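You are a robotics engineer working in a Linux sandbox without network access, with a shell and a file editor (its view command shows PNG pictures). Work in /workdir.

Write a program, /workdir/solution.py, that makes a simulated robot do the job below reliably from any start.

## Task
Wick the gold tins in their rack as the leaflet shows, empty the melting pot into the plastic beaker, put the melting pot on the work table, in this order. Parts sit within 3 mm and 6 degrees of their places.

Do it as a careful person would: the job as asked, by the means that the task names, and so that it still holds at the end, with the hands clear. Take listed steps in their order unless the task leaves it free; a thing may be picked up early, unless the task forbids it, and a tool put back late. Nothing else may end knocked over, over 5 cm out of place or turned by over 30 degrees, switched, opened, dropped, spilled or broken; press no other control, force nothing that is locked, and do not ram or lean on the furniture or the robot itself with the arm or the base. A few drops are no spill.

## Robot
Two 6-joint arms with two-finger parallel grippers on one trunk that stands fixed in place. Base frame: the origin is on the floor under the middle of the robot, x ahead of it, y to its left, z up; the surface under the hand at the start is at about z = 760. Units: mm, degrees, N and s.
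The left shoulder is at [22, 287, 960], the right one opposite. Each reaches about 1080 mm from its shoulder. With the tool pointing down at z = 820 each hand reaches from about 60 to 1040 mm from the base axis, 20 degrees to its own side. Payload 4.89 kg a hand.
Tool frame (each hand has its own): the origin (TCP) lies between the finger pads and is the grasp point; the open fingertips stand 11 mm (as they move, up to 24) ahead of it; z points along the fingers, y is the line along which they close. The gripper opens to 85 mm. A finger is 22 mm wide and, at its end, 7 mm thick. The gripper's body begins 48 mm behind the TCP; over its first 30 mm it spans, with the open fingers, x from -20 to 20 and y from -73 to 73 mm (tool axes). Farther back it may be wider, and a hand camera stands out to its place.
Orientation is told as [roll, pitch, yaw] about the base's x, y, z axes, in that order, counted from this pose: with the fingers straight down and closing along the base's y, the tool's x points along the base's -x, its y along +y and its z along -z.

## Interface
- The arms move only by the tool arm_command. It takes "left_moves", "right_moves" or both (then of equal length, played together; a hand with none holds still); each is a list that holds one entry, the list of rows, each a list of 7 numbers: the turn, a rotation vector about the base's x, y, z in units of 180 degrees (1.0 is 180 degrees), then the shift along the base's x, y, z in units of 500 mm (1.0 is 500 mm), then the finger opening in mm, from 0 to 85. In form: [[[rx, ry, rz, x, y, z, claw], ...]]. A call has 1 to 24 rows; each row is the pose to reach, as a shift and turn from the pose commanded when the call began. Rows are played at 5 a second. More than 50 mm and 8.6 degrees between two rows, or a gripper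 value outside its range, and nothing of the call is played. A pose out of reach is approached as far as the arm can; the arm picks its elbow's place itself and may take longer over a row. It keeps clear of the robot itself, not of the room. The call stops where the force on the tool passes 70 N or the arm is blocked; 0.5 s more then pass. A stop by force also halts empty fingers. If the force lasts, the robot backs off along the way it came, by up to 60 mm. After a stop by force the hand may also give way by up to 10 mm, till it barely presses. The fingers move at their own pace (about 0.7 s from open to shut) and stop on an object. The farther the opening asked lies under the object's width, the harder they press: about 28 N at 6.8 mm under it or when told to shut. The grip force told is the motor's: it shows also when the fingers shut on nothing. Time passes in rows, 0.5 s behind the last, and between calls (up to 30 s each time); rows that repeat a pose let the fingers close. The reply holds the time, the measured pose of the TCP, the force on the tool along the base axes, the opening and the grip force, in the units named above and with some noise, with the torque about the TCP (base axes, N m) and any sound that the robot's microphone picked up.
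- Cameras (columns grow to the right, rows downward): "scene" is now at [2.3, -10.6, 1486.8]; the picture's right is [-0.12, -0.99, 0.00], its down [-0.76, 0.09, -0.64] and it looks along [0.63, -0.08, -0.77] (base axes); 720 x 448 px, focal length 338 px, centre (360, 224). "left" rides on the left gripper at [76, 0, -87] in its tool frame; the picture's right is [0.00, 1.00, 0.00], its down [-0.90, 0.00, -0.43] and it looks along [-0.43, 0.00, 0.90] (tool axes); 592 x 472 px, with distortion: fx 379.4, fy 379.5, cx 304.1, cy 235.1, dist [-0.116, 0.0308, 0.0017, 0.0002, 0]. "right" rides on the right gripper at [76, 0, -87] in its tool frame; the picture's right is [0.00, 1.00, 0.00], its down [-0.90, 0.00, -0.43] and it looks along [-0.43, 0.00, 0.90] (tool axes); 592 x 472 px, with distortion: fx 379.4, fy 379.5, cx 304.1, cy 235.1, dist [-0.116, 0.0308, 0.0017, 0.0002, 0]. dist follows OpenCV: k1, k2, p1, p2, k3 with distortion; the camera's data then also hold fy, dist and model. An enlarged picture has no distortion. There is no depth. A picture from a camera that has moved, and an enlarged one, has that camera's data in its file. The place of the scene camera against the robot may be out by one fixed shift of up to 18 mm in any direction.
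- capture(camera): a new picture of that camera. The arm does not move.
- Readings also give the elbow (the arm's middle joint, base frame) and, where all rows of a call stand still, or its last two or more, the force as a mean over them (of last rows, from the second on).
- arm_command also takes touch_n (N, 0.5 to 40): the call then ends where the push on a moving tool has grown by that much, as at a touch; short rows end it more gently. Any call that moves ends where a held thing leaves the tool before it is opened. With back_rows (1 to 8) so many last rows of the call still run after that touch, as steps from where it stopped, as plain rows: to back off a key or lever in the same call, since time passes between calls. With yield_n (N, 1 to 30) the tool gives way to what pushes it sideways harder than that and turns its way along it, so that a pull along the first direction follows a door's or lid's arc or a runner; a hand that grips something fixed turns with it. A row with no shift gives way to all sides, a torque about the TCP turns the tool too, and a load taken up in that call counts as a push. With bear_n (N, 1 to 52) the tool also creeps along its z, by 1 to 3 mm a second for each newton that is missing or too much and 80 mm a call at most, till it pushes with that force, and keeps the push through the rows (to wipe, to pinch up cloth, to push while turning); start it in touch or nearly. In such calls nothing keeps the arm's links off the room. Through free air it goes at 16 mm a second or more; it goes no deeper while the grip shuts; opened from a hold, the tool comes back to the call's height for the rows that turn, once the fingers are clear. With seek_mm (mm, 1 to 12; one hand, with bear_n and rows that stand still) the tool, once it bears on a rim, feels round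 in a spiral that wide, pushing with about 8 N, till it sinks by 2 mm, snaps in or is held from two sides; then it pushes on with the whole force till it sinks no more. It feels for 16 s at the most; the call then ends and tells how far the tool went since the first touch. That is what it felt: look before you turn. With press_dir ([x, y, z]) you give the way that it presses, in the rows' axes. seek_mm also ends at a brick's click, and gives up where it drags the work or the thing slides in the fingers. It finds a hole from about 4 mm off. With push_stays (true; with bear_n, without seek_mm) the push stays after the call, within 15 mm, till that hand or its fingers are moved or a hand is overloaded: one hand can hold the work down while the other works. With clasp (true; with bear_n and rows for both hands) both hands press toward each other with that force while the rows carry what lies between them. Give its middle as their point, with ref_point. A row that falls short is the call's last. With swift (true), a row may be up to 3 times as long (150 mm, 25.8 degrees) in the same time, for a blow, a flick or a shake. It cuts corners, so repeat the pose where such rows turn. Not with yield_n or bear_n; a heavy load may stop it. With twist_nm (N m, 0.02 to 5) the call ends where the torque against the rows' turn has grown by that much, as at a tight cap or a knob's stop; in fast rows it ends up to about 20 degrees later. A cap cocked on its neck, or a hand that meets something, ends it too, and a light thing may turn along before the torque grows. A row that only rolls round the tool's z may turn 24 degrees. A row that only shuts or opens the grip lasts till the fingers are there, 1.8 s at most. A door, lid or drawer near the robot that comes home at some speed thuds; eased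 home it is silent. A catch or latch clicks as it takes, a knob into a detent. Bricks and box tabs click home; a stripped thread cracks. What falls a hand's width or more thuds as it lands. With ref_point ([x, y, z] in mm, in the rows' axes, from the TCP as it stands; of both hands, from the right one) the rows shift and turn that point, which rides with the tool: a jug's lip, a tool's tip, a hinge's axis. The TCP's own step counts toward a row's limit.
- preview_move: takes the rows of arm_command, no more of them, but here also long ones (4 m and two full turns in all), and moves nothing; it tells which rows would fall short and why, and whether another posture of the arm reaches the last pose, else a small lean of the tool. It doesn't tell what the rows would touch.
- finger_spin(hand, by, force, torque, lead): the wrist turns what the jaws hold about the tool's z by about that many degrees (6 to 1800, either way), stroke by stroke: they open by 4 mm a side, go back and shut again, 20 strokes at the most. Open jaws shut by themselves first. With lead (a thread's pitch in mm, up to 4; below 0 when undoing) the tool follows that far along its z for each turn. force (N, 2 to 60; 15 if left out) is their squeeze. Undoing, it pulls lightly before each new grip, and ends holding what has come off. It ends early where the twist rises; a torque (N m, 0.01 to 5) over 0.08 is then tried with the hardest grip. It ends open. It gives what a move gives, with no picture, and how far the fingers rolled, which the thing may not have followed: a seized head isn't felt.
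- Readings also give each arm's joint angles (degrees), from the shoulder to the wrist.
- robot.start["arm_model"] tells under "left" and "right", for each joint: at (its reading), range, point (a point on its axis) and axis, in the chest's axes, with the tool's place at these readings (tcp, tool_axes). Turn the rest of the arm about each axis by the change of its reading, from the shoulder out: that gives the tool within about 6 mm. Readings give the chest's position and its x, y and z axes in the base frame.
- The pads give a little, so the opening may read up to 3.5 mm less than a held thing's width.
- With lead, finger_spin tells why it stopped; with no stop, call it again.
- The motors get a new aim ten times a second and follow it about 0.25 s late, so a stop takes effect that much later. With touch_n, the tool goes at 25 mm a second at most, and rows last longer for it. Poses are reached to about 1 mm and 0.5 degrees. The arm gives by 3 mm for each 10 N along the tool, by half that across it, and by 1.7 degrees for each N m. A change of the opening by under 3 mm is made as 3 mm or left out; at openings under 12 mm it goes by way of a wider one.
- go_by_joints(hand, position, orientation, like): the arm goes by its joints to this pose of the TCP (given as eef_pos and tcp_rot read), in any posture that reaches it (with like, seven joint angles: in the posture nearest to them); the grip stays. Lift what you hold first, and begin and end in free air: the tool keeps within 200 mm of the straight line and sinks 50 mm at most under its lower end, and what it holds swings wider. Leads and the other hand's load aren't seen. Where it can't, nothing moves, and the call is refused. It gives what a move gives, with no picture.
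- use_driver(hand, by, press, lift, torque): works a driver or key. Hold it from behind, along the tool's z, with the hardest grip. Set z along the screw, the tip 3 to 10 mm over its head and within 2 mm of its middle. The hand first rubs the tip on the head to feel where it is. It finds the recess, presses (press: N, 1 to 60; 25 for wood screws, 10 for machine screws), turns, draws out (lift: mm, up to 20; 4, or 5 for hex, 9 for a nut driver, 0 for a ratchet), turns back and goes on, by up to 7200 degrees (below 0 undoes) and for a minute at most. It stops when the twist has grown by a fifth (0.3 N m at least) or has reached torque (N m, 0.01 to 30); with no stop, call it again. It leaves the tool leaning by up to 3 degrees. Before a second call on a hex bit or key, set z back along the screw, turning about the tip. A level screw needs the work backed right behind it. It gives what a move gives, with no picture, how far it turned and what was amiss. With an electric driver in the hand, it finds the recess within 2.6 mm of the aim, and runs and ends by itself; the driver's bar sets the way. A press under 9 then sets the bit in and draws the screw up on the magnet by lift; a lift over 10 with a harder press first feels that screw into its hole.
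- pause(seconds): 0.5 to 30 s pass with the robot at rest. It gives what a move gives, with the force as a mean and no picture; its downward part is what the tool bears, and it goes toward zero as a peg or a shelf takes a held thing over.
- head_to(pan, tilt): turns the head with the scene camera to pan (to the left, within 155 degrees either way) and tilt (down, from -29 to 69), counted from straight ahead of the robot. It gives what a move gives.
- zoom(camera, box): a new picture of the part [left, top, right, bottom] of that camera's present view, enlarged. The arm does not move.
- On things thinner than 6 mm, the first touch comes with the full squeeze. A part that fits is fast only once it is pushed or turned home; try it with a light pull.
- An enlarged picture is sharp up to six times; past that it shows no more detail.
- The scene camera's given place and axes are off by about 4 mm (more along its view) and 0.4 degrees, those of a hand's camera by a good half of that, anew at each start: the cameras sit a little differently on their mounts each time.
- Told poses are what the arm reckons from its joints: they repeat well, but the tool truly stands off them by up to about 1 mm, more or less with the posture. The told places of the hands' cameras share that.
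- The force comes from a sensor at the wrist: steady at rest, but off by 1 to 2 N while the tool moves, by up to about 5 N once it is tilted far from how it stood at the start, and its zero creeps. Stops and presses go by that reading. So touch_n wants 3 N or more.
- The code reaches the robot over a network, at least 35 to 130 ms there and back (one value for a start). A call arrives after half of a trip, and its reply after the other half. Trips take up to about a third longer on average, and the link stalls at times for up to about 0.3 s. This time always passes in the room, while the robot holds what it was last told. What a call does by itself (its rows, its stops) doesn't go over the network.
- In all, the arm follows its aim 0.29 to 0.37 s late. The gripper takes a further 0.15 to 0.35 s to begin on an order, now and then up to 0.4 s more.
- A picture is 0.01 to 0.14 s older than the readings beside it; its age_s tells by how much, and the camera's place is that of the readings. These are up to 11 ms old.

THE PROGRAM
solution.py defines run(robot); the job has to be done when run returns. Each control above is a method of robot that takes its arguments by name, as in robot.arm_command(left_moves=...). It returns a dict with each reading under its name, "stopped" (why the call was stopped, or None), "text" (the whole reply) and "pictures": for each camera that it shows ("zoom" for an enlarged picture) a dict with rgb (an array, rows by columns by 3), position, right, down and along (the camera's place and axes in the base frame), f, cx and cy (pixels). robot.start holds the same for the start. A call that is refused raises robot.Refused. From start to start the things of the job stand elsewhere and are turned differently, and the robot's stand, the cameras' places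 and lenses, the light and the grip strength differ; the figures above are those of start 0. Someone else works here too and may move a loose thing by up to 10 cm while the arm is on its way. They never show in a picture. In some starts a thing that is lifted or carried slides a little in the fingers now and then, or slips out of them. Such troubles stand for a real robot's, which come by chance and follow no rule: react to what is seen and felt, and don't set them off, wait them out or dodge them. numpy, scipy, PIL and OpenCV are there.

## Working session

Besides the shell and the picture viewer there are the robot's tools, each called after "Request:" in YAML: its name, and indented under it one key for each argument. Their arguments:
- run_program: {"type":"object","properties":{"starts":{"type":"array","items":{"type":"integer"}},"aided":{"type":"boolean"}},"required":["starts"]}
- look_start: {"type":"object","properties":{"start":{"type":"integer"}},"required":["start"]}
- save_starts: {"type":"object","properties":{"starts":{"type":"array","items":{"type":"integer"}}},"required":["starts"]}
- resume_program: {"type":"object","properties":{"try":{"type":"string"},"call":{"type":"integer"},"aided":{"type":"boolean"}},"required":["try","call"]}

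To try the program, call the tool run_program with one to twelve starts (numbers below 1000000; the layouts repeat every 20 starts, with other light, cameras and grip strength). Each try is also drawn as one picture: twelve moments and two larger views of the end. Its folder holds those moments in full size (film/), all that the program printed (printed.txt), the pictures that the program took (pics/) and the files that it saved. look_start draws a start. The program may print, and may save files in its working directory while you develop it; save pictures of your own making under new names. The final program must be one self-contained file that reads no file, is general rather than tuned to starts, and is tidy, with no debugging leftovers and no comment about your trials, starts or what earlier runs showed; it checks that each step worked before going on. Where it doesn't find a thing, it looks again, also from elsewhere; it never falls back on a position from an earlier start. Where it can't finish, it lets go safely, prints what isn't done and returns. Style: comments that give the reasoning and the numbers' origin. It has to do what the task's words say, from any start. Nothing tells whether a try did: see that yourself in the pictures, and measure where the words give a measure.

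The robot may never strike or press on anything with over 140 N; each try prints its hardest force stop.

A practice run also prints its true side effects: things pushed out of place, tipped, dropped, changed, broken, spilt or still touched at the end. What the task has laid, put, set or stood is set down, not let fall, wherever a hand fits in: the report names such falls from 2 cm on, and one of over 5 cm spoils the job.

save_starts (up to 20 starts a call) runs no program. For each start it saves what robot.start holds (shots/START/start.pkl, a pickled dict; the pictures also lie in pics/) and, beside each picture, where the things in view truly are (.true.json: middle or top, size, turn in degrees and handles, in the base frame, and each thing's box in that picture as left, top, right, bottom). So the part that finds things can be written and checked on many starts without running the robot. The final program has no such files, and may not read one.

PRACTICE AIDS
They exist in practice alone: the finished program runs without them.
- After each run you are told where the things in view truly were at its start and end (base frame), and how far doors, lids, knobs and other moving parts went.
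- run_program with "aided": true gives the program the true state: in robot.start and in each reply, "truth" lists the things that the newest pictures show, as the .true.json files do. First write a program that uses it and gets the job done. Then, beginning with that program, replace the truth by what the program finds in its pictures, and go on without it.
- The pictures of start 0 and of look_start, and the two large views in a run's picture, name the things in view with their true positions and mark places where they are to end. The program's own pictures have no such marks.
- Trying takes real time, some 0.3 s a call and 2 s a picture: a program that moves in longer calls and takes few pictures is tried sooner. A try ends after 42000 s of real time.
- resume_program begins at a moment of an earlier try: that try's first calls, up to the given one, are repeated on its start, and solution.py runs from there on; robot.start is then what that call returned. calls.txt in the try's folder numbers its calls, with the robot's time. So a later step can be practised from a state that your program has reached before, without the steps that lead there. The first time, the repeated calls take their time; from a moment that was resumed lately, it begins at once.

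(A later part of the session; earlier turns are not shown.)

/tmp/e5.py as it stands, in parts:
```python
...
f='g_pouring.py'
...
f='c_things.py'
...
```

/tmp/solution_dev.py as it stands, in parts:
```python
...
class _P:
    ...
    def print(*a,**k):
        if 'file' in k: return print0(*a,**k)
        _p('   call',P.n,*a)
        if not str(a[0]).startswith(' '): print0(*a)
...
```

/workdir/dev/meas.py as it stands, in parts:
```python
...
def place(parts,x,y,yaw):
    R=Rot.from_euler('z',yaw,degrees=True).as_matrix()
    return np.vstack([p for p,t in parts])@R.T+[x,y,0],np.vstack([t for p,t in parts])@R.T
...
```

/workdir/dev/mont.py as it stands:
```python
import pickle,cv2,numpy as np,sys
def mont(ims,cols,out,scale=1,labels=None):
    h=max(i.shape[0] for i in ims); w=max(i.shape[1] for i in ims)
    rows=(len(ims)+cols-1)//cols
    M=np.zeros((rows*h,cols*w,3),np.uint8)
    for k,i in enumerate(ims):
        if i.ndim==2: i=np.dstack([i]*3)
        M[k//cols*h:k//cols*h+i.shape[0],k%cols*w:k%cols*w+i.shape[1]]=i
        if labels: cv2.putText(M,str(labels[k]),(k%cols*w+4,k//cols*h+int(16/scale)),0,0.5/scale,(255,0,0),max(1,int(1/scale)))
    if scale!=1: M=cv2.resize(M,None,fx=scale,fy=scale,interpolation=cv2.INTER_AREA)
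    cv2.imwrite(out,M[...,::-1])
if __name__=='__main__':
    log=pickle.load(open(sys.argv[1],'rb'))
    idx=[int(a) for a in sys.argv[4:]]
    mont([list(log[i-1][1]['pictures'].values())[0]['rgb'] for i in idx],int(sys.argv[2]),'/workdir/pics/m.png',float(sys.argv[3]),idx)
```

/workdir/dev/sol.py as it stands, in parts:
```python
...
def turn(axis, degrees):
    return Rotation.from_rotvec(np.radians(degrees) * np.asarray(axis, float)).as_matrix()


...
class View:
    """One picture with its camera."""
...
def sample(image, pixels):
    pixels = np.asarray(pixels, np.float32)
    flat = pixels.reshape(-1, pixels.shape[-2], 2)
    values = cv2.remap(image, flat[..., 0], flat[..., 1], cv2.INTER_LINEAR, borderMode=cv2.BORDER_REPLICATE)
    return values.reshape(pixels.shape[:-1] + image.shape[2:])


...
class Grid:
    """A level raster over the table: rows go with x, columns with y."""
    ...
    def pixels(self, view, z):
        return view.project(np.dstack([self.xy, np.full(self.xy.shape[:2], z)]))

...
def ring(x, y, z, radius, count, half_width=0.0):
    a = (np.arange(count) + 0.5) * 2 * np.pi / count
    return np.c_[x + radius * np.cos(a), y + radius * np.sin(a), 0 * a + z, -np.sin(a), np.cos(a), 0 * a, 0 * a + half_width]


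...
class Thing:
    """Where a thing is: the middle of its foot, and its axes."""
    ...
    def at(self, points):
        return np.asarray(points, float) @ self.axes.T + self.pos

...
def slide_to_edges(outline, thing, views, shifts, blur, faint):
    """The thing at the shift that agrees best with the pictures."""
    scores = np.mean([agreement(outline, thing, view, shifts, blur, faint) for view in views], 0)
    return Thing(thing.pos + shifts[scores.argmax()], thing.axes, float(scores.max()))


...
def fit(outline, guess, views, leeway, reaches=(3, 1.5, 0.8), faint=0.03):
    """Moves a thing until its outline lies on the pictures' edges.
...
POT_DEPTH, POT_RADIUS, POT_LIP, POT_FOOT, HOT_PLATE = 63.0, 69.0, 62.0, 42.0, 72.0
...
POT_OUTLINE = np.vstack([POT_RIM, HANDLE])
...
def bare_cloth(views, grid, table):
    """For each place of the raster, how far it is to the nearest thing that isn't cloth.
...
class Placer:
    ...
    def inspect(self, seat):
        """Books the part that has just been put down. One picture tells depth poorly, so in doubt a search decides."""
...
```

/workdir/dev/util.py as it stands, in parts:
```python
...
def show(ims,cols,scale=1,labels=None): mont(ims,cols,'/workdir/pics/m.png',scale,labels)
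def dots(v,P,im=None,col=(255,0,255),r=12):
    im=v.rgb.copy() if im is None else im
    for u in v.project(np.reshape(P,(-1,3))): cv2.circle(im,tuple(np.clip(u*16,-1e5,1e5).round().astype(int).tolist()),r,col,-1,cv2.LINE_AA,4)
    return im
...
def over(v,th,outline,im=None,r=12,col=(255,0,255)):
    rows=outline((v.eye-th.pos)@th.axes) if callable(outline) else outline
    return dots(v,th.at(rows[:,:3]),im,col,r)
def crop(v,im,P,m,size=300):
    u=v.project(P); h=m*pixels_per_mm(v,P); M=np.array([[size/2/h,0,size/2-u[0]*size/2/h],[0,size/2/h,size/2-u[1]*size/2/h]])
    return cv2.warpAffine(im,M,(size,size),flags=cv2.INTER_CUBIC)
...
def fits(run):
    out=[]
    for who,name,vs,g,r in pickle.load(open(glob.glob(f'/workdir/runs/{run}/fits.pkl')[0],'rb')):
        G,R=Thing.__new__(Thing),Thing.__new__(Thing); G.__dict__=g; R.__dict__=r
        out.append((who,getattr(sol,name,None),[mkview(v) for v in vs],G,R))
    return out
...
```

View /workdir/pics/m.png

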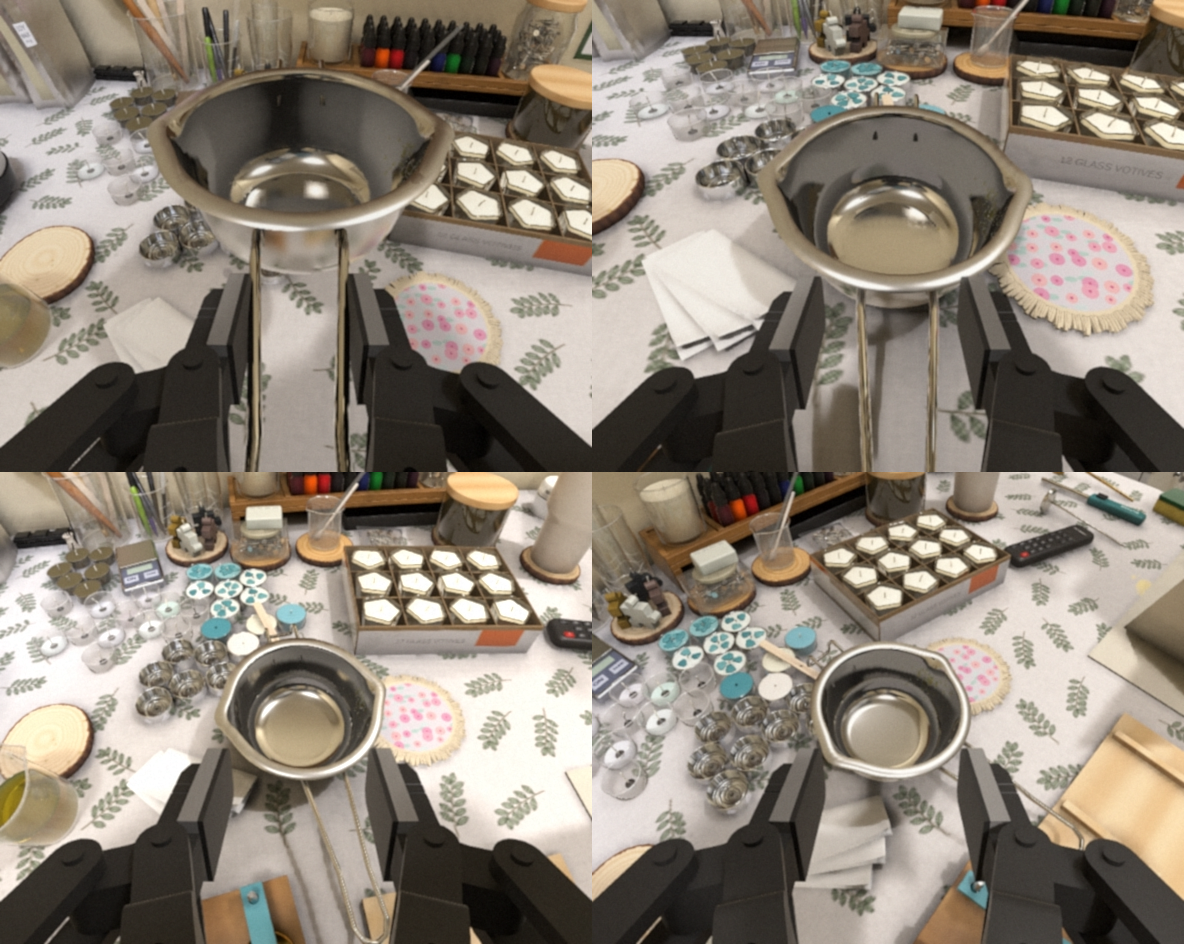

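```bash
cd /workdir; cat dev/util.py | head -80; cat src/d_room.py; ls runs/036_start306/pics | grep -E "^3[0-3]" | head -50
```

```text
import pickle,glob,numpy as np,cv2,sol
from sol import *
from mont import mont
np.set_printoptions(precision=2,suppress=True,linewidth=170)
def mkview(d):
    v=View.__new__(View); v.__dict__.update(d); v.cache={}; return v
def loadlog(f):
    log,T=pickle.load(open(f,'rb'))
    return {k:[mkview(d) for d in v] for k,v in log.items()},T
def tr(T,n): return [t for k,t in T.items() if k[0]==n]
def show(ims,cols,scale=1,labels=None): mont(ims,cols,'/workdir/pics/m.png',scale,labels)
def dots(v,P,im=None,col=(255,0,255),r=12):
    im=v.rgb.copy() if im is None else im
    for u in v.project(np.reshape(P,(-1,3))): cv2.circle(im,tuple(np.clip(u*16,-1e5,1e5).round().astype(int).tolist()),r,col,-1,cv2.LINE_AA,4)
    return im
def data():
    return {s:({k:[mkview(d) for d in v] for k,v in l.items()},T) for s,(l,T) in pickle.load(open('/workdir/dev/data.pkl','rb')).items()}
def over(v,th,outline,im=None,r=12,col=(255,0,255)):
    rows=outline((v.eye-th.pos)@th.axes) if callable(outline) else outline
    return dots(v,th.at(rows[:,:3]),im,col,r)
def crop(v,im,P,m,size=300):
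    u=v.project(P); h=m*pixels_per_mm(v,P); M=np.array([[size/2/h,0,size/2-u[0]*size/2/h],[0,size/2/h,size/2-u[1]*size/2/h]])
    return cv2.warpAffine(im,M,(size,size),flags=cv2.INTER_CUBIC)
def resid(v,th,outline,reach=1.0,faint=.03):
    rows=outline((v.eye-th.pos)@th.axes) if callable(outline) else outline
    P=th.at(rows[:,:3]); e,a,vis,f=edges_near(v,P,rows[:,3:6]@th.axes.T,rows[:,6],reach,faint)
    r=((e-v.project(P))*a).sum(1)/pixels_per_mm(v,th.pos); r[~f]=np.nan; return rows,r
def fits(run):
    out=[]
    for who,name,vs,g,r in pickle.load(open(glob.glob(f'/workdir/runs/{run}/fits.pkl')[0],'rb')):
        G,R=Thing.__new__(Thing),Thing.__new__(Thing); G.__dict__=g; R.__dict__=r
        out.append((who,getattr(sol,name,None),[mkview(v) for v in vs],G,R))
    return out
def showfits(run,idx,cols=3,scale=1,r=14,mask=False,gain=1):
    F=fits(run); ims=[]
    for i in idx:
        who,o,vs,g,t=F[i]
        for v in vs[:2]:
            im=np.clip(v.rgb*float(gain),0,255).astype(np.uint8)
            if mask: im[cv2.Canny((open_view(v)*255).astype(np.uint8),50,100)>0]=(0,255,0)
            ims.append(over(v,t,o,im,r=r))
    show(ims,cols,scale)
# ---------------------------------------------------------------- keeping clear
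# An obstacle is an array of balls (x, y, z, radius). Big or tippy things get a margin in their radius.

HAND_BOXES = [((-53, -39, -200), (39, 39, -80)), ((38, -17, -126), (102, 17, -80))]  # the gripper's base; the camera


def balls(thing, outlines, radius):
    points = thing.at(np.vstack(outlines)[:, :3])
    return np.c_[points, np.full(len(points), radius)]


def leaflet_balls(leaflet):
    """A tent 420 mm long: the board up to its top, 265 mm high, and the strut behind it."""
    return balls(leaflet, [stroke((foot, y, 0), (156, y, 268), 26) for foot in (0, 193) for y in np.arange(0, -421, -15)], 14)


def beaker_balls(beaker):
    return balls(beaker, [ring(0, 0, -z, BEAKER_RADIUS + 7 * (z == 0), 30) for z in range(0, 90, 10)], 10)


def pot_balls(pot, radius=10):
    """The bowl with its spouts, the handle, and the hook across from it."""
    return balls(pot, [ring(0, 0, -z, r, 48) for z, r in ((0, 73), (15, 60), (30, 56), (45, 52), (56, 42))]
                 + [HANDLE, ring(11 - HANDLE_END, 0, 0, 11, 8), stroke((70, 0, 0), (100, 0, -10), 4)], radius)


def rack_balls(rack):
    pins = [balls(rack, [stroke(pin + low * UP, pin + high * UP, 6) for pin in PINS], radius)
            for low, high, radius in ((RACK_TOP, PIN_SHOULDER - 3, 6.5), (PIN_SHOULDER, PIN_TOP, 3))]
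    # The block is taken 6 mm low, or the fingers' small gap over it would hide their gap to the pins.
    return np.vstack(pins + [balls(rack, [stroke((x, -60, RACK_TOP - 6), (x, 60, RACK_TOP - 6), 20) for x in np.linspace(-86, 86, 29)], 0)])


def clearance(arm, pos, angles, opening, obstacles, load=None, near=None):
    """The least gap (mm) that the hand, its load (a box in the tool's frame), the wrist and the forearm have
    to the obstacles and the boards on the table. Minus infinity where the arm can't take the pose."""
    joints = arm.solve(pos, angles, near)
    if joints is None:
        return -np.inf
    axes = tool_axes(*angles)
    corners = np.array([corner for box in HAND_BOXES for corner in itertools.product(*zip(*box))])
    gaps = [min(100.0, pos[2] + (corners @ axes[2]).min() - TABLE - BOARD_TOP)]
    close = obstacles[np.linalg.norm(obstacles[:, :3] - pos, axis=1) < 300]
    if len(close):
        local = (close[:, :3] - pos) @ axes
        for low, high in finger_boxes(opening) + HAND_BOXES + ([] if load is None else [load]):
            gaps.append((np.linalg.norm(local - np.clip(local, low, high), axis=1) - close[:, 3]).min())
    # The links are tubes of 42 mm radius; the wrist's last two axes cross 242 mm behind the TCP.
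    elbow, forearm, wrist = arm.links(joints)[3][3:6]
    cross = pos - 242 * axes[:, 2]
    tubes = [(elbow, forearm), (forearm - 0.2 * (wrist - forearm), wrist), (wrist - 0.15 * (cross - wrist), cross),
             (cross - 20 * axes[:, 2], cross + 60 * axes[:, 2])]
    # Over the boards and the bars on them the joints' housings count, which reach some 70 mm from the axes.
    gaps.append(np.array(tubes)[..., 2].min() - 70 - TABLE - RAIL_TOP - BAR_HEIGHT)
    for start, end in tubes if len(obstacles) else []:
        share = np.clip((obstacles[:, :3] - start) @ (end - start) / ((end - start) ** 2).sum(), 0, 1)
        gaps.append((np.linalg.norm(obstacles[:, :3] - start - np.outer(share, end - start), axis=1) - obstacles[:, 3]).min() - 42)
    return float(min(gaps))


def route(arm, pos, angles, obstacles, load=None):
    """The stops of a clear way to a pose: straight if it can be, else over a higher level, turning on
    the way, first or last. None if there is no such way."""
    start, begin = arm.aim_pos, arm.angles
    pos, angles = np.array(pos, float), np.array(angles, float)
    opening = max(arm.opening, arm.claw)

    def gap(at, turned):
        return clearance(arm, at, turned, opening, obstacles, load)

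    def clear(stops):
        for (a, from_angles), (b, to_angles) in zip([(start, begin)] + stops, stops):
            count = int(np.linalg.norm(b - a) / 20 + np.abs(to_angles - from_angles).sum() / 10) + 2
            if any(gap(a + t * (b - a), from_angles + t * (to_angles - from_angles)) < wanted
                   for t in np.linspace(0, 1, count)[1:]):
                return False
        return True

    wanted = max(min(8.0, gap(start, begin) - 1, gap(pos, angles) - 1), -8.0)
    ways = [[(pos, angles)], [(start, angles), (pos, angles)], [(pos, begin), (pos, angles)]]
    for level in max(start[2], pos[2]) + np.array([0, 40, 100, 200]):
        above_start, above_end = np.r_[start[:2], level], np.r_[pos[:2], level]
        ways += [[(above_start, begin)] + middle + [(above_end, angles), (pos, angles)]
                 for middle in ([], [(above_start, angles)], [(above_end, begin)])]
    return next(filter(clear, ways), None)
301_right.json
301_right.png
302_zoom.json
302_zoom.png
305_right.json
305_right.png
306_zoom.json
306_zoom.png
308_zoom.json
308_zoom.png
315_right.json
315_right.png
316_zoom.json
316_zoom.png
327_right.json
327_right.png
328_zoom.json
328_zoom.png
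330_right.json
330_right.png
331_zoom.json
331_zoom.png
333_right.json
333_right.png
334_zoom.json
334_zoom.png
336_right.json
336_right.png
337_zoom.json
337_zoom.png
339_right.json
339_right.png
```

```bash
cd /workdir; grep -n "def bare_cloth" -A48 src/c_things.py src/b_vision.py | cut -d- -f2- | cut -c1-170; grep -n "def best_places" -A22 src/*.py | cut -d- -f2-; grep -n "POT_FOOT" src/c_things.py; ls runs/036_start306/pics | grep -E "^3[4-6].*png"; cat runs/036_start306/pics/344_left.json | head -c 900
```

```text
src/c_things.py:363:def bare_cloth(views, grid, table):
364-    """For each place of the raster, how far it is to the nearest thing that isn't cloth.
365-
366-    The cloth is smooth and white but for its green sprigs, so a warm colour or a sharp edge away from
367-    any green is something else. Most views have to agree, as the arm's shadow has edges too.
368-    """
369-    def disc(mm):
370-        return cv2.getStructuringElement(cv2.MORPH_ELLIPSE, (int(mm / grid.cell) | 1,) * 2)
371-
372-    foreign = seen = sprigs = 0
373-    for view in views:
374-        pixels = grid.pixels(view, table)
375-        image = sample(tones(view, 0.5 * grid.cell * pixels_per_mm(view, np.r_[grid.middle, table])), pixels)
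376-        visible = cv2.erode(sample(open_view(view), pixels), disc(16)) > 0.99
377-        red, green, blue = cv2.split(cv2.morphologyEx(image, cv2.MORPH_CLOSE, disc(24)) - image)  # darker than around
378-        leaf = ((green > 0.15) & (red > green + 0.015) & (blue > green + 0.04)).astype(np.uint8)
379-        leaf = cv2.morphologyEx(leaf, cv2.MORPH_OPEN, np.ones((2, 2), np.uint8))
380-        edge = (np.hypot(*np.gradient(image.mean(-1), grid.cell)) > 0.012) & (cv2.dilate(leaf, disc(30)) == 0)
381-        warmth = cv2.blur(sample(hues(view), pixels)[..., 0], (3, 3))
382-        odd = edge | (warmth > 0.1) & (green < 0.15) | (warmth < -0.3)
383-        foreign, seen, sprigs = foreign + (odd & visible), seen + visible, sprigs + leaf * visible
384-    taken = cv2.blur(((foreign > 0.6 * seen) | (seen == 0)).astype(np.float32), (5, 5)) > 0.3
385-    labels = ndimage.label(taken)[0]
386-    taken &= np.bincount(labels.ravel())[labels] * grid.cell ** 2 > 80  # smaller specks are the sprigs' stems
387-    room = cv2.distanceTransform(np.pad(~taken, 1).astype(np.uint8), cv2.DIST_L2, 5)[1:-1, 1:-1] * grid.cell
388-    return room * cv2.dilate((sprigs > 0).astype(np.uint8), disc(110))  # white without sprigs may be paper
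389-
390-
391-def distinct(things, gap):
392-    """The best first, without those that lie within gap mm of a better one."""
393-    kept = []
394-    for thing in sorted(things, key=lambda thing: -thing.support):
395-        if all(apart(thing.pos, other.pos) > gap for other in kept):
396-            kept.append(thing)
397-    return kept
src/c_things.py:57:def best_places(grid, scores, yaws, foot, gap, count):
58-    """The best places in a stack of score maps, one map for each yaw. Each place found rules out
59-    those within gap mm along and across it."""
60-    best, found = scores.max(0), []
61-    for _ in range(count):
62-        at = np.unravel_index(np.argmax(best), best.shape)
63-        found.append(Thing(np.r_[grid.xy[at], foot], spin(yaws[int(np.argmax(scores[:, at[0], at[1]]))]), float(best[at])))
64-        best[np.linalg.norm((grid.xy - grid.xy[at]) @ found[-1].axes[:2, :2] / gap, axis=-1) < 1] = -np.inf
65-    return found
66-
67-
68-def spot_rack_edges(views, middle, half, table):
69-    """For a hand's camera, in which the wood's sheen can wash out its colour."""
70-    grid, yaws = Grid(middle, np.add(half, 100), 2.0), np.arange(0, 180, 2)
71-    return best_places(grid, outline_scores(views, grid, RACK_OUTLINE, table, yaws), yaws, table, 20, 1)[0]
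72-
73-
74-def spot_rack(views, middle, half, table):
75-    """For the scene camera, whose place is too uncertain for the edges alone."""
76-    grid, yaws = Grid(middle, np.add(half, 100), 3.0), np.arange(0, 180, 4)
77-    wood = colour_map(views, grid, table + RACK_TOP, brown)
78-    scores = np.array([2 * summed(wood, patch(grid, 84, 56, yaw)) - 2 * summed(wood, patch(grid, 106, 78, yaw)) for yaw in yaws])
79-    return best_places(grid, scores + outline_scores(views, grid, RACK_OUTLINE, table, yaws), yaws, table, 120, 1)[0]
285:POT_DEPTH, POT_RADIUS, POT_LIP, POT_FOOT, HOT_PLATE = 63.0, 69.0, 62.0, 42.0, 72.0
340_zoom.png
344_left.png
346_left.png
349_zoom.png
351_zoom.png
352_zoom.png
355_left.png
362_left.png
367_left.png
368_zoom.png
{"position": [479.6, -116.4, 1111.3], "right": [0.7643, 0.6448, 0.0033], "down": [0.5959, -0.7083, 0.3785], "along": [0.2463, -0.2874, -0.9256], "f": 379.4, "cx": 304.1, "cy": 235.1, "fy": 379.5, "dist": [-0.116, 0.0308, 0.0017, 0.0002, 0], "model": "radial", "age_s": 0.043}
```

```bash
cd /workdir; cat > dev/t40.py <<'E'
import json,sys
from util import *
from PIL import Image
def load(run,n):
    d=json.load(open(f'/workdir/runs/{run}/pics/{n}.json')); d['rgb']=np.array(Image.open(f'/workdir/runs/{run}/pics/{n}.png').convert('RGB')); return View(d)
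if __name__=='__main__':
    vs=[load('036_start306',n) for n in ('344_left','346_left')]
    ims=[]
    for v in vs:
        P=np.array([657.8,-213.5,760.])
        im=dots(v,ring(657.8,-213.5,760,42,40)[:,:3],r=10)
        ims.append(crop(v,im,P,110,600))
    show(ims,2)
E
cd dev; grep -n "class View" -A22 sol.py | head -40; python3 t40.py
```

```text
72:class View:
73-    """One picture with its camera."""
74-
75-    def __init__(self, picture):
76-        self.rgb = picture.get("rgb")
77-        self.eye = np.array(picture["position"], float)
78-        u, _, vt = np.linalg.svd(np.array([picture[k] for k in ("right", "down", "along")], float).T)
79-        self.axes = u @ vt
80-        self.f = np.array([picture["f"], picture.get("fy", picture["f"])], float)
81-        # The told centre counts from a pixel's corner, OpenCV from its middle.
82-        self.centre = np.array([picture["cx"], picture["cy"]], float) - 0.5
83-        self.dist = np.array(picture.get("dist", np.zeros(5)), float)
84-        self.size = np.array(self.rgb.shape[1::-1])
85-        self.tcp = self.tool = self.opening = None  # set for a hand's camera
86-        self.cache = {}
87-
88-    def corrected(self, error):
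89-        """The view with its camera shifted (mm) and turned (degrees) in the camera's own axes."""
90-        view = copy.copy(self)
91-        view.eye = self.eye + self.axes @ error[:3]
92-        view.axes = self.axes @ Rotation.from_rotvec(np.radians(error[3:6])).as_matrix()
93-        return view
94-
```

View /workdir/pics/m.png

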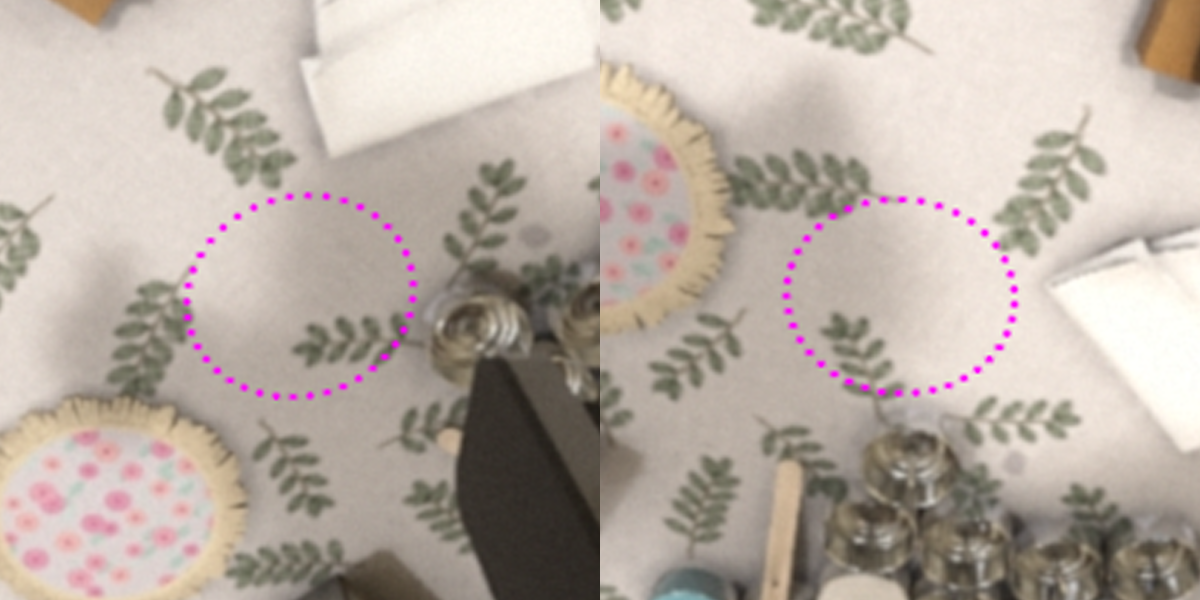

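```bash
cd /workdir; for d in runs/03[0-6]_start* runs/02[5-9]_start*; do if grep -q "pot stands" $d/dev.txt 2>/dev/null; then echo "$(basename $d) | $(grep -m1 ' spots' $d/dev.txt | sed 's/.*spots//; s/array//g; s/[][()]//g; s/  */ /g') | $(grep 'set plan' $d/dev.txt | tail -1| sed 's/.*set plan//; s/\(\.[0-9]\)[0-9]*/\1/g') | $(grep ' lower ' $d/dev.txt | tail -1 | awk '{print $4,$5,$6}') | $(grep 'pot stands [0-9]' $d/dev.txt | awk '{printf "%.2f %.1f",$5,$6}')"; fi; done
```

```text
030_start101 |  769., -24., 63, 718., -58., 61, 757., -34., 60, 784., -19., 57 |  81.4 [768.5 -23.8 823.0] 19.9 | -3 stopped in | 0.84 0.4
030_start103 |  656., -115., 55, 563., -282., 55 |  73.5 [ 562.8 -281.5   823.4] -19.9 | -3 stopped in | 0.84 0.5
030_start105 |  561., -81., 82, 576., -78., 76, 550., -69., 74, 559., -96., 73 |  89.1 [590.7 -75.2 822.7] 19.9 | 0 None 2.0999999999999996 | 0.88 0.2
030_start108 |  570., 33., 61, 542., -264., 56, 566., 48., 55 |  79.4 [570.4   33.4 822.2] -29.9 | -3 stopped in | 0.82 0.5
030_start112 |  498., -215., 59, 489., -144., 59, 500., -230., 58, 497., -200., 57 |  78.3 [ 498.0 -214.6  823.1] -19.9 | -3 stopped in | 0.82 0.3
030_start114 |  567., -130., 79, 582., -127., 73, 564., -145., 71, 556., -118., 69 |  73.5 [ 596.9 -125.7  823.2] 19.9 | -3 stopped in | 0.90 0.5
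030_start117 |  657., -63., 66, 713., -27., 63, 710., 204., 63, 656., -78., 62 |  85.9 [657.2 -62.7 823.1] 0.0 | -3 stopped in | 0.84 0.4
031_start106 |  598., -224., 68, 610., -224., 65, 588., -230., 63, 622., -223., 61 |  20.0 [ 610.1 -224.1  822.6 ] 0.0 18.0 | 0 False 2.9 | 0.83 0.9
031_start12 |  512., -143., 72, 526., -137., 68, 550., -125., 67, 538., -131., 66 |  20.0 [ 525.9  -136.9  822.6] -40.0 18.0 | 0 False 4.1 | 0.81 0.9
031_start14 |  561., -130., 82, 573., -127., 77, 559., -142., 75, 552., -121., 75 |  20.0 [ 571.0 -138.7  823.3] 15.0 18.0 | 0 False 2.7 | 0.73 0.7
031_start3 |  586., -126., 73, 598., -126., 70, 579., -137., 69, 610., -126., 67 |  20.0 [ 578.6 -136.5  822.8] 15.0 18.0 | 0 False 2.7 | 0.62 3.0
031_start9 |  710., 121., 71, 721., 129., 68, 706., 109., 65, 698., 120., 63 |  20.0 [ 653.3 -282.2  822.3] -15.0 18.0 | 0 False 2.7 | 0.59 2.5
032_start204 |  706., -167., 65, 767., -124., 63, 758., -133., 61, 716., -161., 61 |  20.0 [ 704.4 -258.7  823.4  ] -9.9 0 | 0 False 3.0 | 0.70 1.6
032_start207 |  711., -77., 65, 659., -114., 64, 701., -83., 61, 669., -107., 60 |  20.0 [ 658.8 -114.0  822.8] 0.0 0 | -3 False 2.9 | 0.72 1.9
032_start210 |  802., 168., 56, 739., -69., 54, 814., 169., 54, 826., 169., 54 |  20.0 [738.7 -69.2 823.2 ] 19.9 0 | -3 False 4.0 | 0.64 1.8
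032_start213 |  639., -311., 61, 648., -320., 58, 636., -299., 58, 633., -287., 56 |  20.0 [ 638.8 -311.0  822.5] -9.9 0 | -3 False 3.9 | 0.68 1.1
032_start218 |  662., -80., 82, 674., -77., 77, 653., -70., 76, 659., -92., 75 |  20.0 [670.8 -89.3 822.7] 15.0 0 | -3 False 2.6 | 0.78 1.7
033_start228 |  |  |  | 
034_start221 |  |  |  | 
034_start222 |  |  |  | 
034_start225 |  |  |  | 
035_start231 |  |  |  | 
035_start243 |  |  |  | 
035_start244 |  |  |  | 
035_start246 |  |  |  | 
036_start300 |  622., -230., 80, 613., -239., 78, 634., -227., 75, 610., -251., 73 |  20.0 [ 657.5 -226.8  822.5] -70.0 0 | -3 False 2.6 | 0.71 0.2
036_start301 |  761., -31., 63, 771., -24., 61, 717., -58., 59, 750., -39., 59 |  20.0 [760.8 -31.0 822.9] 15.0 0 | 0 False 2.5 | 0.71 0.7
036_start302 |  618., -232., 81, 612., -242., 77, 630., -229., 76, 642., -227., 74 |  20.0 [ 653.6 -227.0  822.8] -50.0 18.0 | 0 False 2.6 | 0.66 0.4
036_start303 |  585., -126., 73, 577., -137., 70, 597., -128., 69, 609., -126., 67 |  20.0 [ 596.7 -127.8  823.2] 19.9 0 | -3 False 2.5 | 0.67 1.1
036_start304 |  703., -166., 63, 768., -124., 62, 715., -160., 60, 757., -133., 60 |  20.0 [ 704.9 -260.1  823.0 ] -9.9 0 | -3 False 3.6 | 0.65 1.2
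036_start305 |  562., -82., 81, 574., -79., 76, 554., -71., 76, 560., -94., 74 |  20.0 [609.5 -75.5  822.9] 9.9 0 | -3 False 3.9 | 0.59 2.1
036_start306 |  587., -50., 58, 599., -51., 57, 658., -213., 56, 641., -216., 56 |  20.0 [ 657.7 -213.4  823.2] 5.0 0 | -9 False 1.3 | 0.53 2.7
036_start307 |  712., -75., 65, 656., -114., 64, 701., -82., 60, 667., -108., 60 |  20.0 [ 656.3 -113.6   822.8] 0.0 0 | 0 False 2.7 | 0.70 1.2
036_start308 |  555., -218., 64, 575., 41., 64, 611., -179., 63, 554., -230., 62 |  20.0 [ 553.8 -230.2   822.6] -9.9 0 | 0 False 2.1 | 0.69 1.3
036_start309 |  654., -280., 62, 651., -293., 60, 648., -310., 60, 723., -223., 60 |  20.0 [ 650.9 -293.0  823.3] -9.9 0 | -3 False 4.3 | 0.64 1.5
027_start101 |  769., -24., 63, 758., -36., 62, 718., -60., 61, 784., -19., 57 |  82.2 [768.6 -23.8 822.9] 19.9 | 0 None 1.6 | 0.83 0.5
027_start102 |  618., -230., 81, 611., -244., 77, 633., -227., 75, 611., -217., 70 |  77.3 [ 633.2 -227.1    823.0] -59.9 | 0 stopped in | 0.83 0.4
027_start103 |  655., -114., 55, 562., -278., 54 |  73.7 [ 561.7 -277.9  823.4] -9.9 | -3 stopped in | 0.68 0.9
027_start106 |  598., -224., 68, 613., -224., 65, 584., -231., 62, 628., -221., 59 |  71.9 [ 597.9 -223.9  822.5] 0.0 | -3 stopped in | 0.80 0.7
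027_start108 |  574., 34., 59, 567., 48., 56, 543., -266., 55, 646., -165., 55 |  77.8 [574.0  34.2 822.9] -29.9 | -3 stopped in | 0.82 0.6
027_start110 |  701., -76., 67, 716., -74., 63, 689., -86., 62, 678., -98., 59 |  86.4 [700.9  -75.6 823.1] 19.9 | -3 stopped in | 0.89 0.0
027_start111 |  679., -128., 75, 694., -126., 72, 672., -141., 69, 709., -128., 67 |  91.5 [ 679.2 -127.7  822.4] 9.9 | -3 None 3.6 | 0.84 0.5
027_start112 |  490., -135., 61, 498., -213., 59, 499., -231., 58, 492., -150., 57 |  78.5 [ 497.8 -213.3  822.9] -9.9 | -6 it fell | 0.92 0.6
027_start114 |  564., -151., 67, 609., -127., 66, 577., -144., 63, 594., -135., 61 |  83.1 [ 563.8 -151.2  823.3] -80.0 | -3 stopped in | 0.71 2.3
027_start115 |  561., 66., 58, 659., -114., 56, 642., -117., 56, 549., -187., 56 |  75.7 [ 549.1 -187.1  823.4 ] 0.0 | 0 None 2.9000000000000004 | 0.84 1.1
027_start117 |  657., -63., 65, 710., 203., 63, 716., -24., 62, 656., -78., 62 |  85.3 [657.2 -62.5 823.6] 0.0 | -3 None 1.6 | 0.90 0.6
```

```bash
cd /workdir; sed -n 280,362p src/c_things.py; grep -n "def weigh" -A10 src/a_base.py; grep -n "^def fit(" -A50 src/b_vision.py
```

```text
    return np.c_[points, unit(np.roll(points, -1, 0) - np.roll(points, 1, 0)), np.zeros(len(points))]


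# The beaker and the pot are told by the middle of their rims; the pot's x points away from its handle.
BEAKER_HEIGHT, BEAKER_RADIUS = 90.0, 35.0
POT_DEPTH, POT_RADIUS, POT_LIP, POT_FOOT, HOT_PLATE = 63.0, 69.0, 62.0, 42.0, 72.0
HANDLE_END, HANDLE_LEVEL = 192.0, -3.5
BEAKER_SHOWS = 0.42  # in an enlarged picture the true one agrees by about 0.7, other things by under 0.3
BEAKER_LEANS = [np.eye(3)] + [turn(spin(way)[:, 0], 12) for way in range(0, 360, 45)]  # on a coaster's edge
POT_RIM = np.vstack([rim_edge(POT_RADIUS), [row for row in rim_edge(59.5) if not -6 < row[0] < 32]])  # glare hides the rest
HANDLE = np.vstack([stroke((-a, side * wide, HANDLE_LEVEL), (-b, side * narrow, HANDLE_LEVEL), 16, 1.5)
                    for side in (-1, 1) for a, b, wide, narrow in ((77, 145, 15.4, 11), (145, 178, 11, 11))])
POT_OUTLINE = np.vstack([POT_RIM, HANDLE])


def beaker_outline(eye):
    foot = ring(0, 0, 2 - BEAKER_HEIGHT, 33.3, 60)
    return np.vstack([ring(0, 0, 0, BEAKER_RADIUS, 90, 0.8), foot[facing(foot, eye)],
                      flanks(eye, (32.8, 6 - BEAKER_HEIGHT), (33.6, -12), 24)])


def spot_beaker(views, middle, half, table):
    """It may stand on the table, on a coaster 11 mm thick, or aslant on both. Its rim is faint, so many
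    likely rims are tried with the whole outline."""
    grid, rims = Grid(middle, np.add(half, 40), 1.2), []
    for rim in table + BEAKER_HEIGHT + np.array([0, 5, 11]):
        scores = outline_scores(views, grid, ring(0, 0, 0, BEAKER_RADIUS, 180), rim, faint=0.006)
        rims += best_places(grid, scores, [0], rim, 12, 25)
    shifts = np.array(list(itertools.product((-3, -1.5, 0, 1.5, 3), repeat=3)))
    return distinct([slide_to_edges(beaker_outline, Thing(rim.pos, axes), views, shifts, 0.3, 0.004)
                     for rim in rims for axes in BEAKER_LEANS], 30)


def beaker_shows(beaker, view):
    return float(agreement(beaker_outline, beaker, view, np.zeros((1, 3)), 0.3, 0.004)[0])


def fit_beaker(guess, views):
    """Its support is how well it shows in the worst of the pictures."""
    fits = [fit(beaker_outline, Thing(guess.pos, axes), views, (4, 4, 4, 6, 6, 0), (5, 2.5, 1.2), 0.015)
            for axes in BEAKER_LEANS]
    for beaker in fits:
        beaker.support = min(beaker_shows(beaker, view) for view in views)
    return max(fits, key=lambda beaker: beaker.support)


def spot_pot(views, middle, half, rim):
    grid, yaws = Grid(middle, np.add(half, 70), 2.0), np.arange(-90, 91, 1.5)
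    bowls = best_places(grid, outline_scores(views, grid, POT_RIM, rim, (0, 90)), (0, 0), rim, 50, 3)
    found = []
    for bowl in bowls:
        near = Grid(bowl.pos, HANDLE_END + 10, 1.5)
        scores = outline_scores(views, near, POT_OUTLINE, rim, yaws)
        found += best_places(near, np.where(apart(near.xy, bowl.pos) < 8, scores, -1), yaws, rim, 50, 1)
    return distinct(found, 50)


def fit_pot(guess, views, leeway):
    """Slides the outline about first, or one edge of the rim could be taken for the other, 9 mm off."""
    shifts = np.array(list(itertools.product(np.arange(-15, 16, 1.5), np.arange(-15, 16, 1.5), [0])))
    return fit(POT_OUTLINE, slide_to_edges(POT_OUTLINE, guess, views, shifts, 0.8, 0.03), views, leeway, (3, 2, 1.2))


def find_leaflet(views, table):
    """The leaflet's easel, from the points of its print, which lie on a plane that leans back by 30 degrees.

    It is told by the left end of its front foot, with x to its back.
    """
    points = crossings(views) - table * UP
    points = points[(points[:, 2] > 30) & (points[:, 2] < 275)]
    best = np.zeros((0, 3)), 0
    for yaw in np.arange(-45, 45, 0.5):
        feet = points @ spin(yaw) - np.outer(points[:, 2], [np.tan(np.radians(30)), 0, 0])
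        alike = np.abs(feet[:, :1] - feet[:, 0]) < 2.5
        if len(feet) and alike.sum(1).max() > len(best[0]):
            best = feet[alike[alike.sum(1).argmax()]], yaw
    feet, yaw = best
    if len(feet) < 60:
        return None
    # The print ends 15 mm inside the edge; the last few points may be strays.
    return Thing(spin(yaw) @ [np.median(feet[:, 0]), np.sort(feet[:, 1])[-4] + 18, table], spin(yaw))


214:    def weigh(self):
215-        """The upward force on the resting tool."""
216-        self.read(self.robot.pause(seconds=0.8))
217-        return self.force[2]
218-
219-    def flip(self, pos, angles):
220-        """Turns the wrist over on the way to a pose, so that the hand can point ahead with its camera on top."""
221-        joints = self.solve(pos, angles, FLIPPED)
222-        if joints is None:
223-            raise Trouble(f"the {self.name} arm can't turn its wrist over")
224-        rot = Rotation.from_matrix(tool_axes(*angles) @ TOOL_DOWN).as_euler("xyz", degrees=True)
232:def fit(outline, guess, views, leeway, reaches=(3, 1.5, 0.8), faint=0.03):
233-    """Moves a thing until its outline lies on the pictures' edges.
234-
235-    leeway says how far the guess may be out: mm along x, y, z and degrees about them; 0 holds that value.
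236-    """
237-    leeway = np.array(leeway, float)
238-    free = leeway > 0
239-
240-    def moved(values):
241-        change = np.zeros(6)
242-        change[free] = values
243-        return Thing(guess.pos + change[:3], Rotation.from_rotvec(np.radians(change[3:])).as_matrix() @ guess.axes)
244-
245-    values = np.zeros(free.sum())
246-    for reach in reaches:
247-        thing, marks, in_view = moved(values), [], 0
248-        for view in views:
249-            rows = outline_in(view, outline, thing)
250-            edge, across, visible, found = edges_near(view, thing.at(rows[:, :3]), rows[:, 3:6] @ thing.axes.T,
251-                                                      rows[:, 6], reach, faint)
252-            in_view += max(visible.sum(), 0.25 * len(rows))
253-            scale = pixels_per_mm(view, thing.pos)
254-            marks.append((view, rows[found, :3], edge[found], across[found] / (0.6 + 0.1 * scale)))
255-
256-        def misses(values):
257-            thing = moved(values)
258-            gaps = [((view.project(thing.at(points)) - edge) * across).sum(1) for view, points, edge, across in marks]
259-            return np.r_[tamed(np.concatenate(gaps), max(0.7, reach / 2)), values / leeway[free]]
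260-
261-        result = least_squares(misses, values, max_nfev=12)
262-        values = result.x
263-    thing = moved(values)
264-    thing.support = float((np.abs(result.fun[:-len(values)]) < tamed(1.3, max(0.7, reach / 2))).sum() / in_view)
265-    return thing
266-
267-
268-# ---------------------------------------------------------------- matched points
269-
270-def features(view):
271-    if "features" not in view.cache:
272-        points, marks = cv2.SIFT_create(2500, contrastThreshold=0.025).detectAndCompute(
273-            cv2.cvtColor(view.rgb, cv2.COLOR_RGB2GRAY), open_view(view).astype(np.uint8))
274-        # OpenCV's SIFT tells its places a quarter of a pixel too far right and down.
275-        view.cache["features"] = np.array([p.pt for p in points]).reshape(-1, 2) - 0.25, marks
276-    return view.cache["features"]
277-
278-
279-def matches(views):
280-    """For each pair of pictures: their numbers and the pixels that look alike."""
281-    pairs = []
282-    for i, j in itertools.combinations(range(len(views)), 2):
```

```bash
cd /workdir/dev; cat > t41.py <<'E'
import sys,time
from util import *
def wide(place,views):
    out=[]
    shifts = np.array(list(itertools.product(np.arange(-12, 13, 1.5), np.arange(-12, 13, 1.5), [0])))
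    for pitch,roll in itertools.product(range(-12,7,3),range(-6,7,3)):
        R=place.axes@turn([0,1,0],pitch)@turn([1,0,0],roll)
        low=(ring(0,0,-POT_DEPTH,POT_FOOT,24)[:,:3]@R.T)[:,2].min()
        g=Thing(np.r_[place.pos[:2],place.pos[2]-POT_DEPTH-low],R)
        out.append(slide_to_edges(POT_OUTLINE[::2],g,views,shifts,0.8,0.03))
    out.sort(key=lambda t:-t.support)
    return sorted((fit(POT_OUTLINE,g,views,(3,3,2,3,3,3),(3,2,1.2)) for g in out[:5]),key=lambda t:-t.support)
ims=[]
for run in sys.argv[1:]:
    F=fits(run); who,o,vs,g,t=[f for f in F if f[0]=='fit_pot'][-1]
    t0=time.time(); W=wide(g,vs)
    print(run,len(vs),'old',t.pos,round(t.tilt,1),round(t.support,2),'| wide',[(w.pos[2].round(1),round(w.tilt,1),round(w.support,2)) for w in W[:3]],round(time.time()-t0,1))
    if len(ims)<6:
        for v in vs: ims.append(crop(v,over(v,W[0],POT_OUTLINE,r=8),W[0].at([-40,0,0]),170,450))
show(ims,3)
E
python3 t41.py 036_start306 036_start305 036_start300 036_start309 031_start3 031_start9 036_start303
```

```text
036_start306 3 old [ 659.57 -217.6   822.83] 2.7 0.53 | wide [(np.float64(827.6), 7.8, 0.63), (np.float64(827.6), 7.9, 0.63), (np.float64(827.8), 9.8, 0.61)] 0.7
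036_start305 3 old [613.15 -74.69 823.9 ] 2.1 0.59 | wide [(np.float64(822.0), 2.1, 0.63), (np.float64(825.3), 2.3, 0.61), (np.float64(825.5), 1.9, 0.6)] 0.7
036_start300 2 old [ 658.23 -228.17  824.13] 0.2 0.71 | wide [(np.float64(824.3), 0.1, 0.73), (np.float64(824.2), 0.2, 0.72), (np.float64(824.2), 0.2, 0.71)] 0.5
036_start309 3 old [ 655.47 -292.47  822.93] 1.5 0.64 | wide [(np.float64(822.9), 1.5, 0.64), (np.float64(822.9), 1.5, 0.63), (np.float64(823.0), 1.5, 0.62)] 0.7Traceback (most recent call last):
  File "/workdir/dev/t41.py", line 15, in <module>
    F=fits(run); who,o,vs,g,t=[f for f in F if f[0]=='fit_pot'][-1]
                              ~~~~~~~~~~~~~~~~~~~~~~~~~~~~~~~~~^^^^
IndexError: list index out of range
```

View /workdir/pics/m.png

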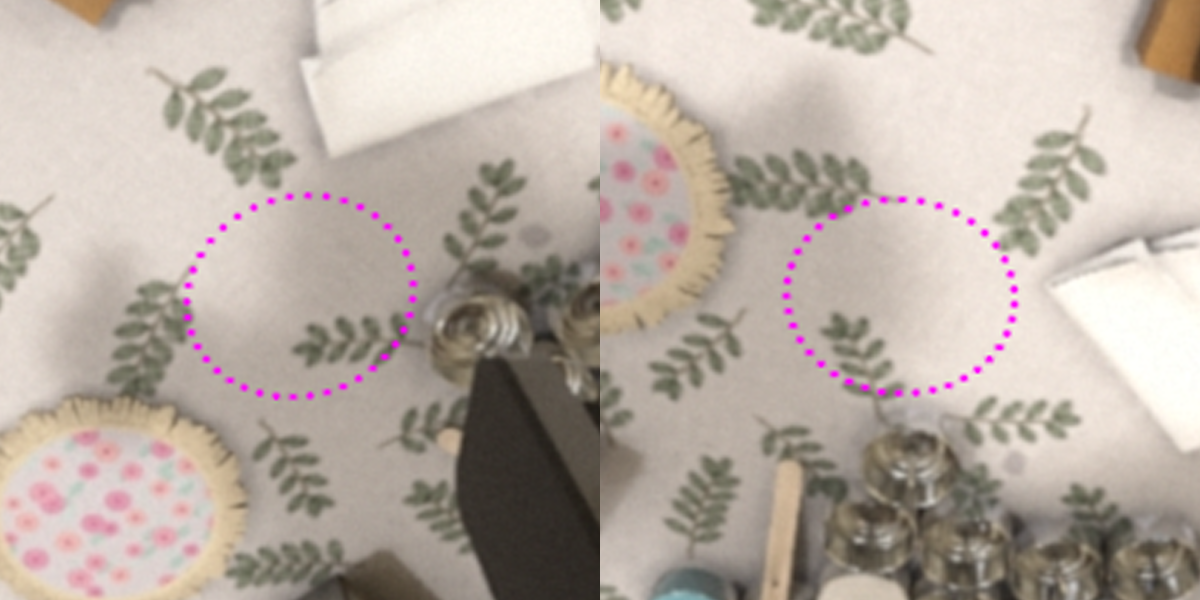

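```bash
cd /workdir/dev; cat > t42.py <<'E'
import sys,re,os
from util import *
from t40 import load
import inspect
src=inspect.getsource(sol.bare_cloth).replace("return room *","globals().update(TAKEN=taken,FOREIGN=foreign,SEEN=seen,IMG=image)\n    return room *")
exec(src)
def views(run,names,op):
    out=[]
    for n in names:
        v=load(run,n)
        # tool pose from the camera
        cam=np.array([[0,1,0],[-.9,0,-.43],[-.43,0,.9]]).T
        u,_,vt=np.linalg.svd(v.axes@np.linalg.inv(cam)); v.tool=u@vt; v.tcp=v.eye-v.tool@[76,0,-87]; v.opening=op
        out.append(v)
    return out
if __name__=='__main__':
    run=sys.argv[1]; vs=views(run,sys.argv[2:],40.)
    grid=Grid(np.array([600,-100,760.]),(220,320),1.5)
    room=bare_cloth(vs,grid,759.)
    ims=[]
    for v in vs:
        im=sample(v.rgb.astype(np.float32),grid.pixels(v,759.)).astype(np.uint8).copy()
        im[cv2.Canny(TAKEN.astype(np.uint8)*255,50,100)>0]=(255,0,255)
        ims.append(im)
    ims.append(cv2.applyColorMap(np.clip(room*3,0,255).astype(np.uint8),cv2.COLORMAP_JET)[...,::-1].copy())
    show(ims,2,1.6)
E
grep -n "def views_of" -A22 sol.py; grep -n "def open_view" -A22 sol.py; grep -n "capture\|zoom" ../runs/036_start306/calls.txt | sed -n '/^30[0-9]:/p'; sed -n 300,312p ../runs/036_start306/calls.txt;  python3 t42.py 036_start306 344_left 346_left
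```

```text
1229:    def views_of(self, arm, target, stands, margin=None):
1230-        """Pictures of a place from stands (distance, yaw, slant); those that the arm can't take are left out."""
1231-        views = []
1232-        for stand in stands:
1233-            pos, angles = arm.camera_at(target, *stand)
1234-            if clearance(arm, pos, angles, arm.claw, self.obstacles()) > 8:
1235-                with contextlib.suppress(NoWay):
1236-                    self.travel(arm, pos, angles)
1237-                    views.append(arm.look() if margin is None else arm.look(target, margin))
1238-        return views
1239-
1240-    # ------------------------------------------------------------ finding things
1241-
1242-    def overview(self):
1243-        """Rough places from the scene camera, with the head turned further to each side if need be."""
1244-        pan, tilt = self.robot.start["head pan, tilt"]
1245-        for arm in (self.left, self.right):
1246-            self.park(arm)
1247-        for shift in (0, 25, -25):
1248-            if shift:
1249-                self.robot.head_to(pan=pan + shift, tilt=tilt)
1250-            views = [View(self.robot.capture(camera="scene")["pictures"]["scene"])]
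1251-            middle, half = (550, 0), (300, 520)  # what the hands can reach of the table
303:def open_view(view):
304-    """1 where a picture shows the room, 0 at its border and where the hand's own fingers are."""
305-    if "open" not in view.cache:
306-        mask = np.zeros(view.rgb.shape[:2], np.float32)
307-        mask[3:-3, 3:-3] = 1
308-        if view.tcp is not None:
309-            for low, high in finger_boxes(view.opening):
310-                sides = [np.linspace(a - 0.7, b + 0.7, 4) for a, b in zip(low, high)]
311-                blank(mask, view, np.stack(np.meshgrid(*sides), -1).reshape(-1, 3) @ view.tool.T + view.tcp)
312-        view.cache["open"] = mask
313-    return view.cache["open"]
314-
315-
316-def blank(mask, view, points):
317-    """Takes what a body with these corners hides out of a picture's mask."""
318-    cv2.fillConvexPoly(mask, cv2.convexHull(view.project(points).astype(np.int32)), 0)
319-
320-
321-def tones(view, blur):
322-    """Logarithms of the colours: their differences don't depend on the light's strength or cast."""
323-    blur = round(max(blur, 0.6), 1)
324-    if blur not in view.cache:
325-        view.cache[blur] = np.log(cv2.GaussianBlur(view.rgb.astype(np.float32), (0, 0), blur) + 20)
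300:300 542.2 s capture
301:301 542.4 s zoom
304:304 551.5 s capture
306:306 555.5 s capture
309:309 565.4 s zoom
300 542.2 s capture
301 542.4 s zoom
302 546.5 s arm_command
303 551.4 s arm_command
304 551.5 s capture
305 555.4 s arm_command
306 555.5 s capture
307 561.0 s arm_command
308 565.3 s arm_command
309 565.4 s zoom
310 569.5 s arm_command
311 569.5 s zoom
312 570.2 s zoom
```

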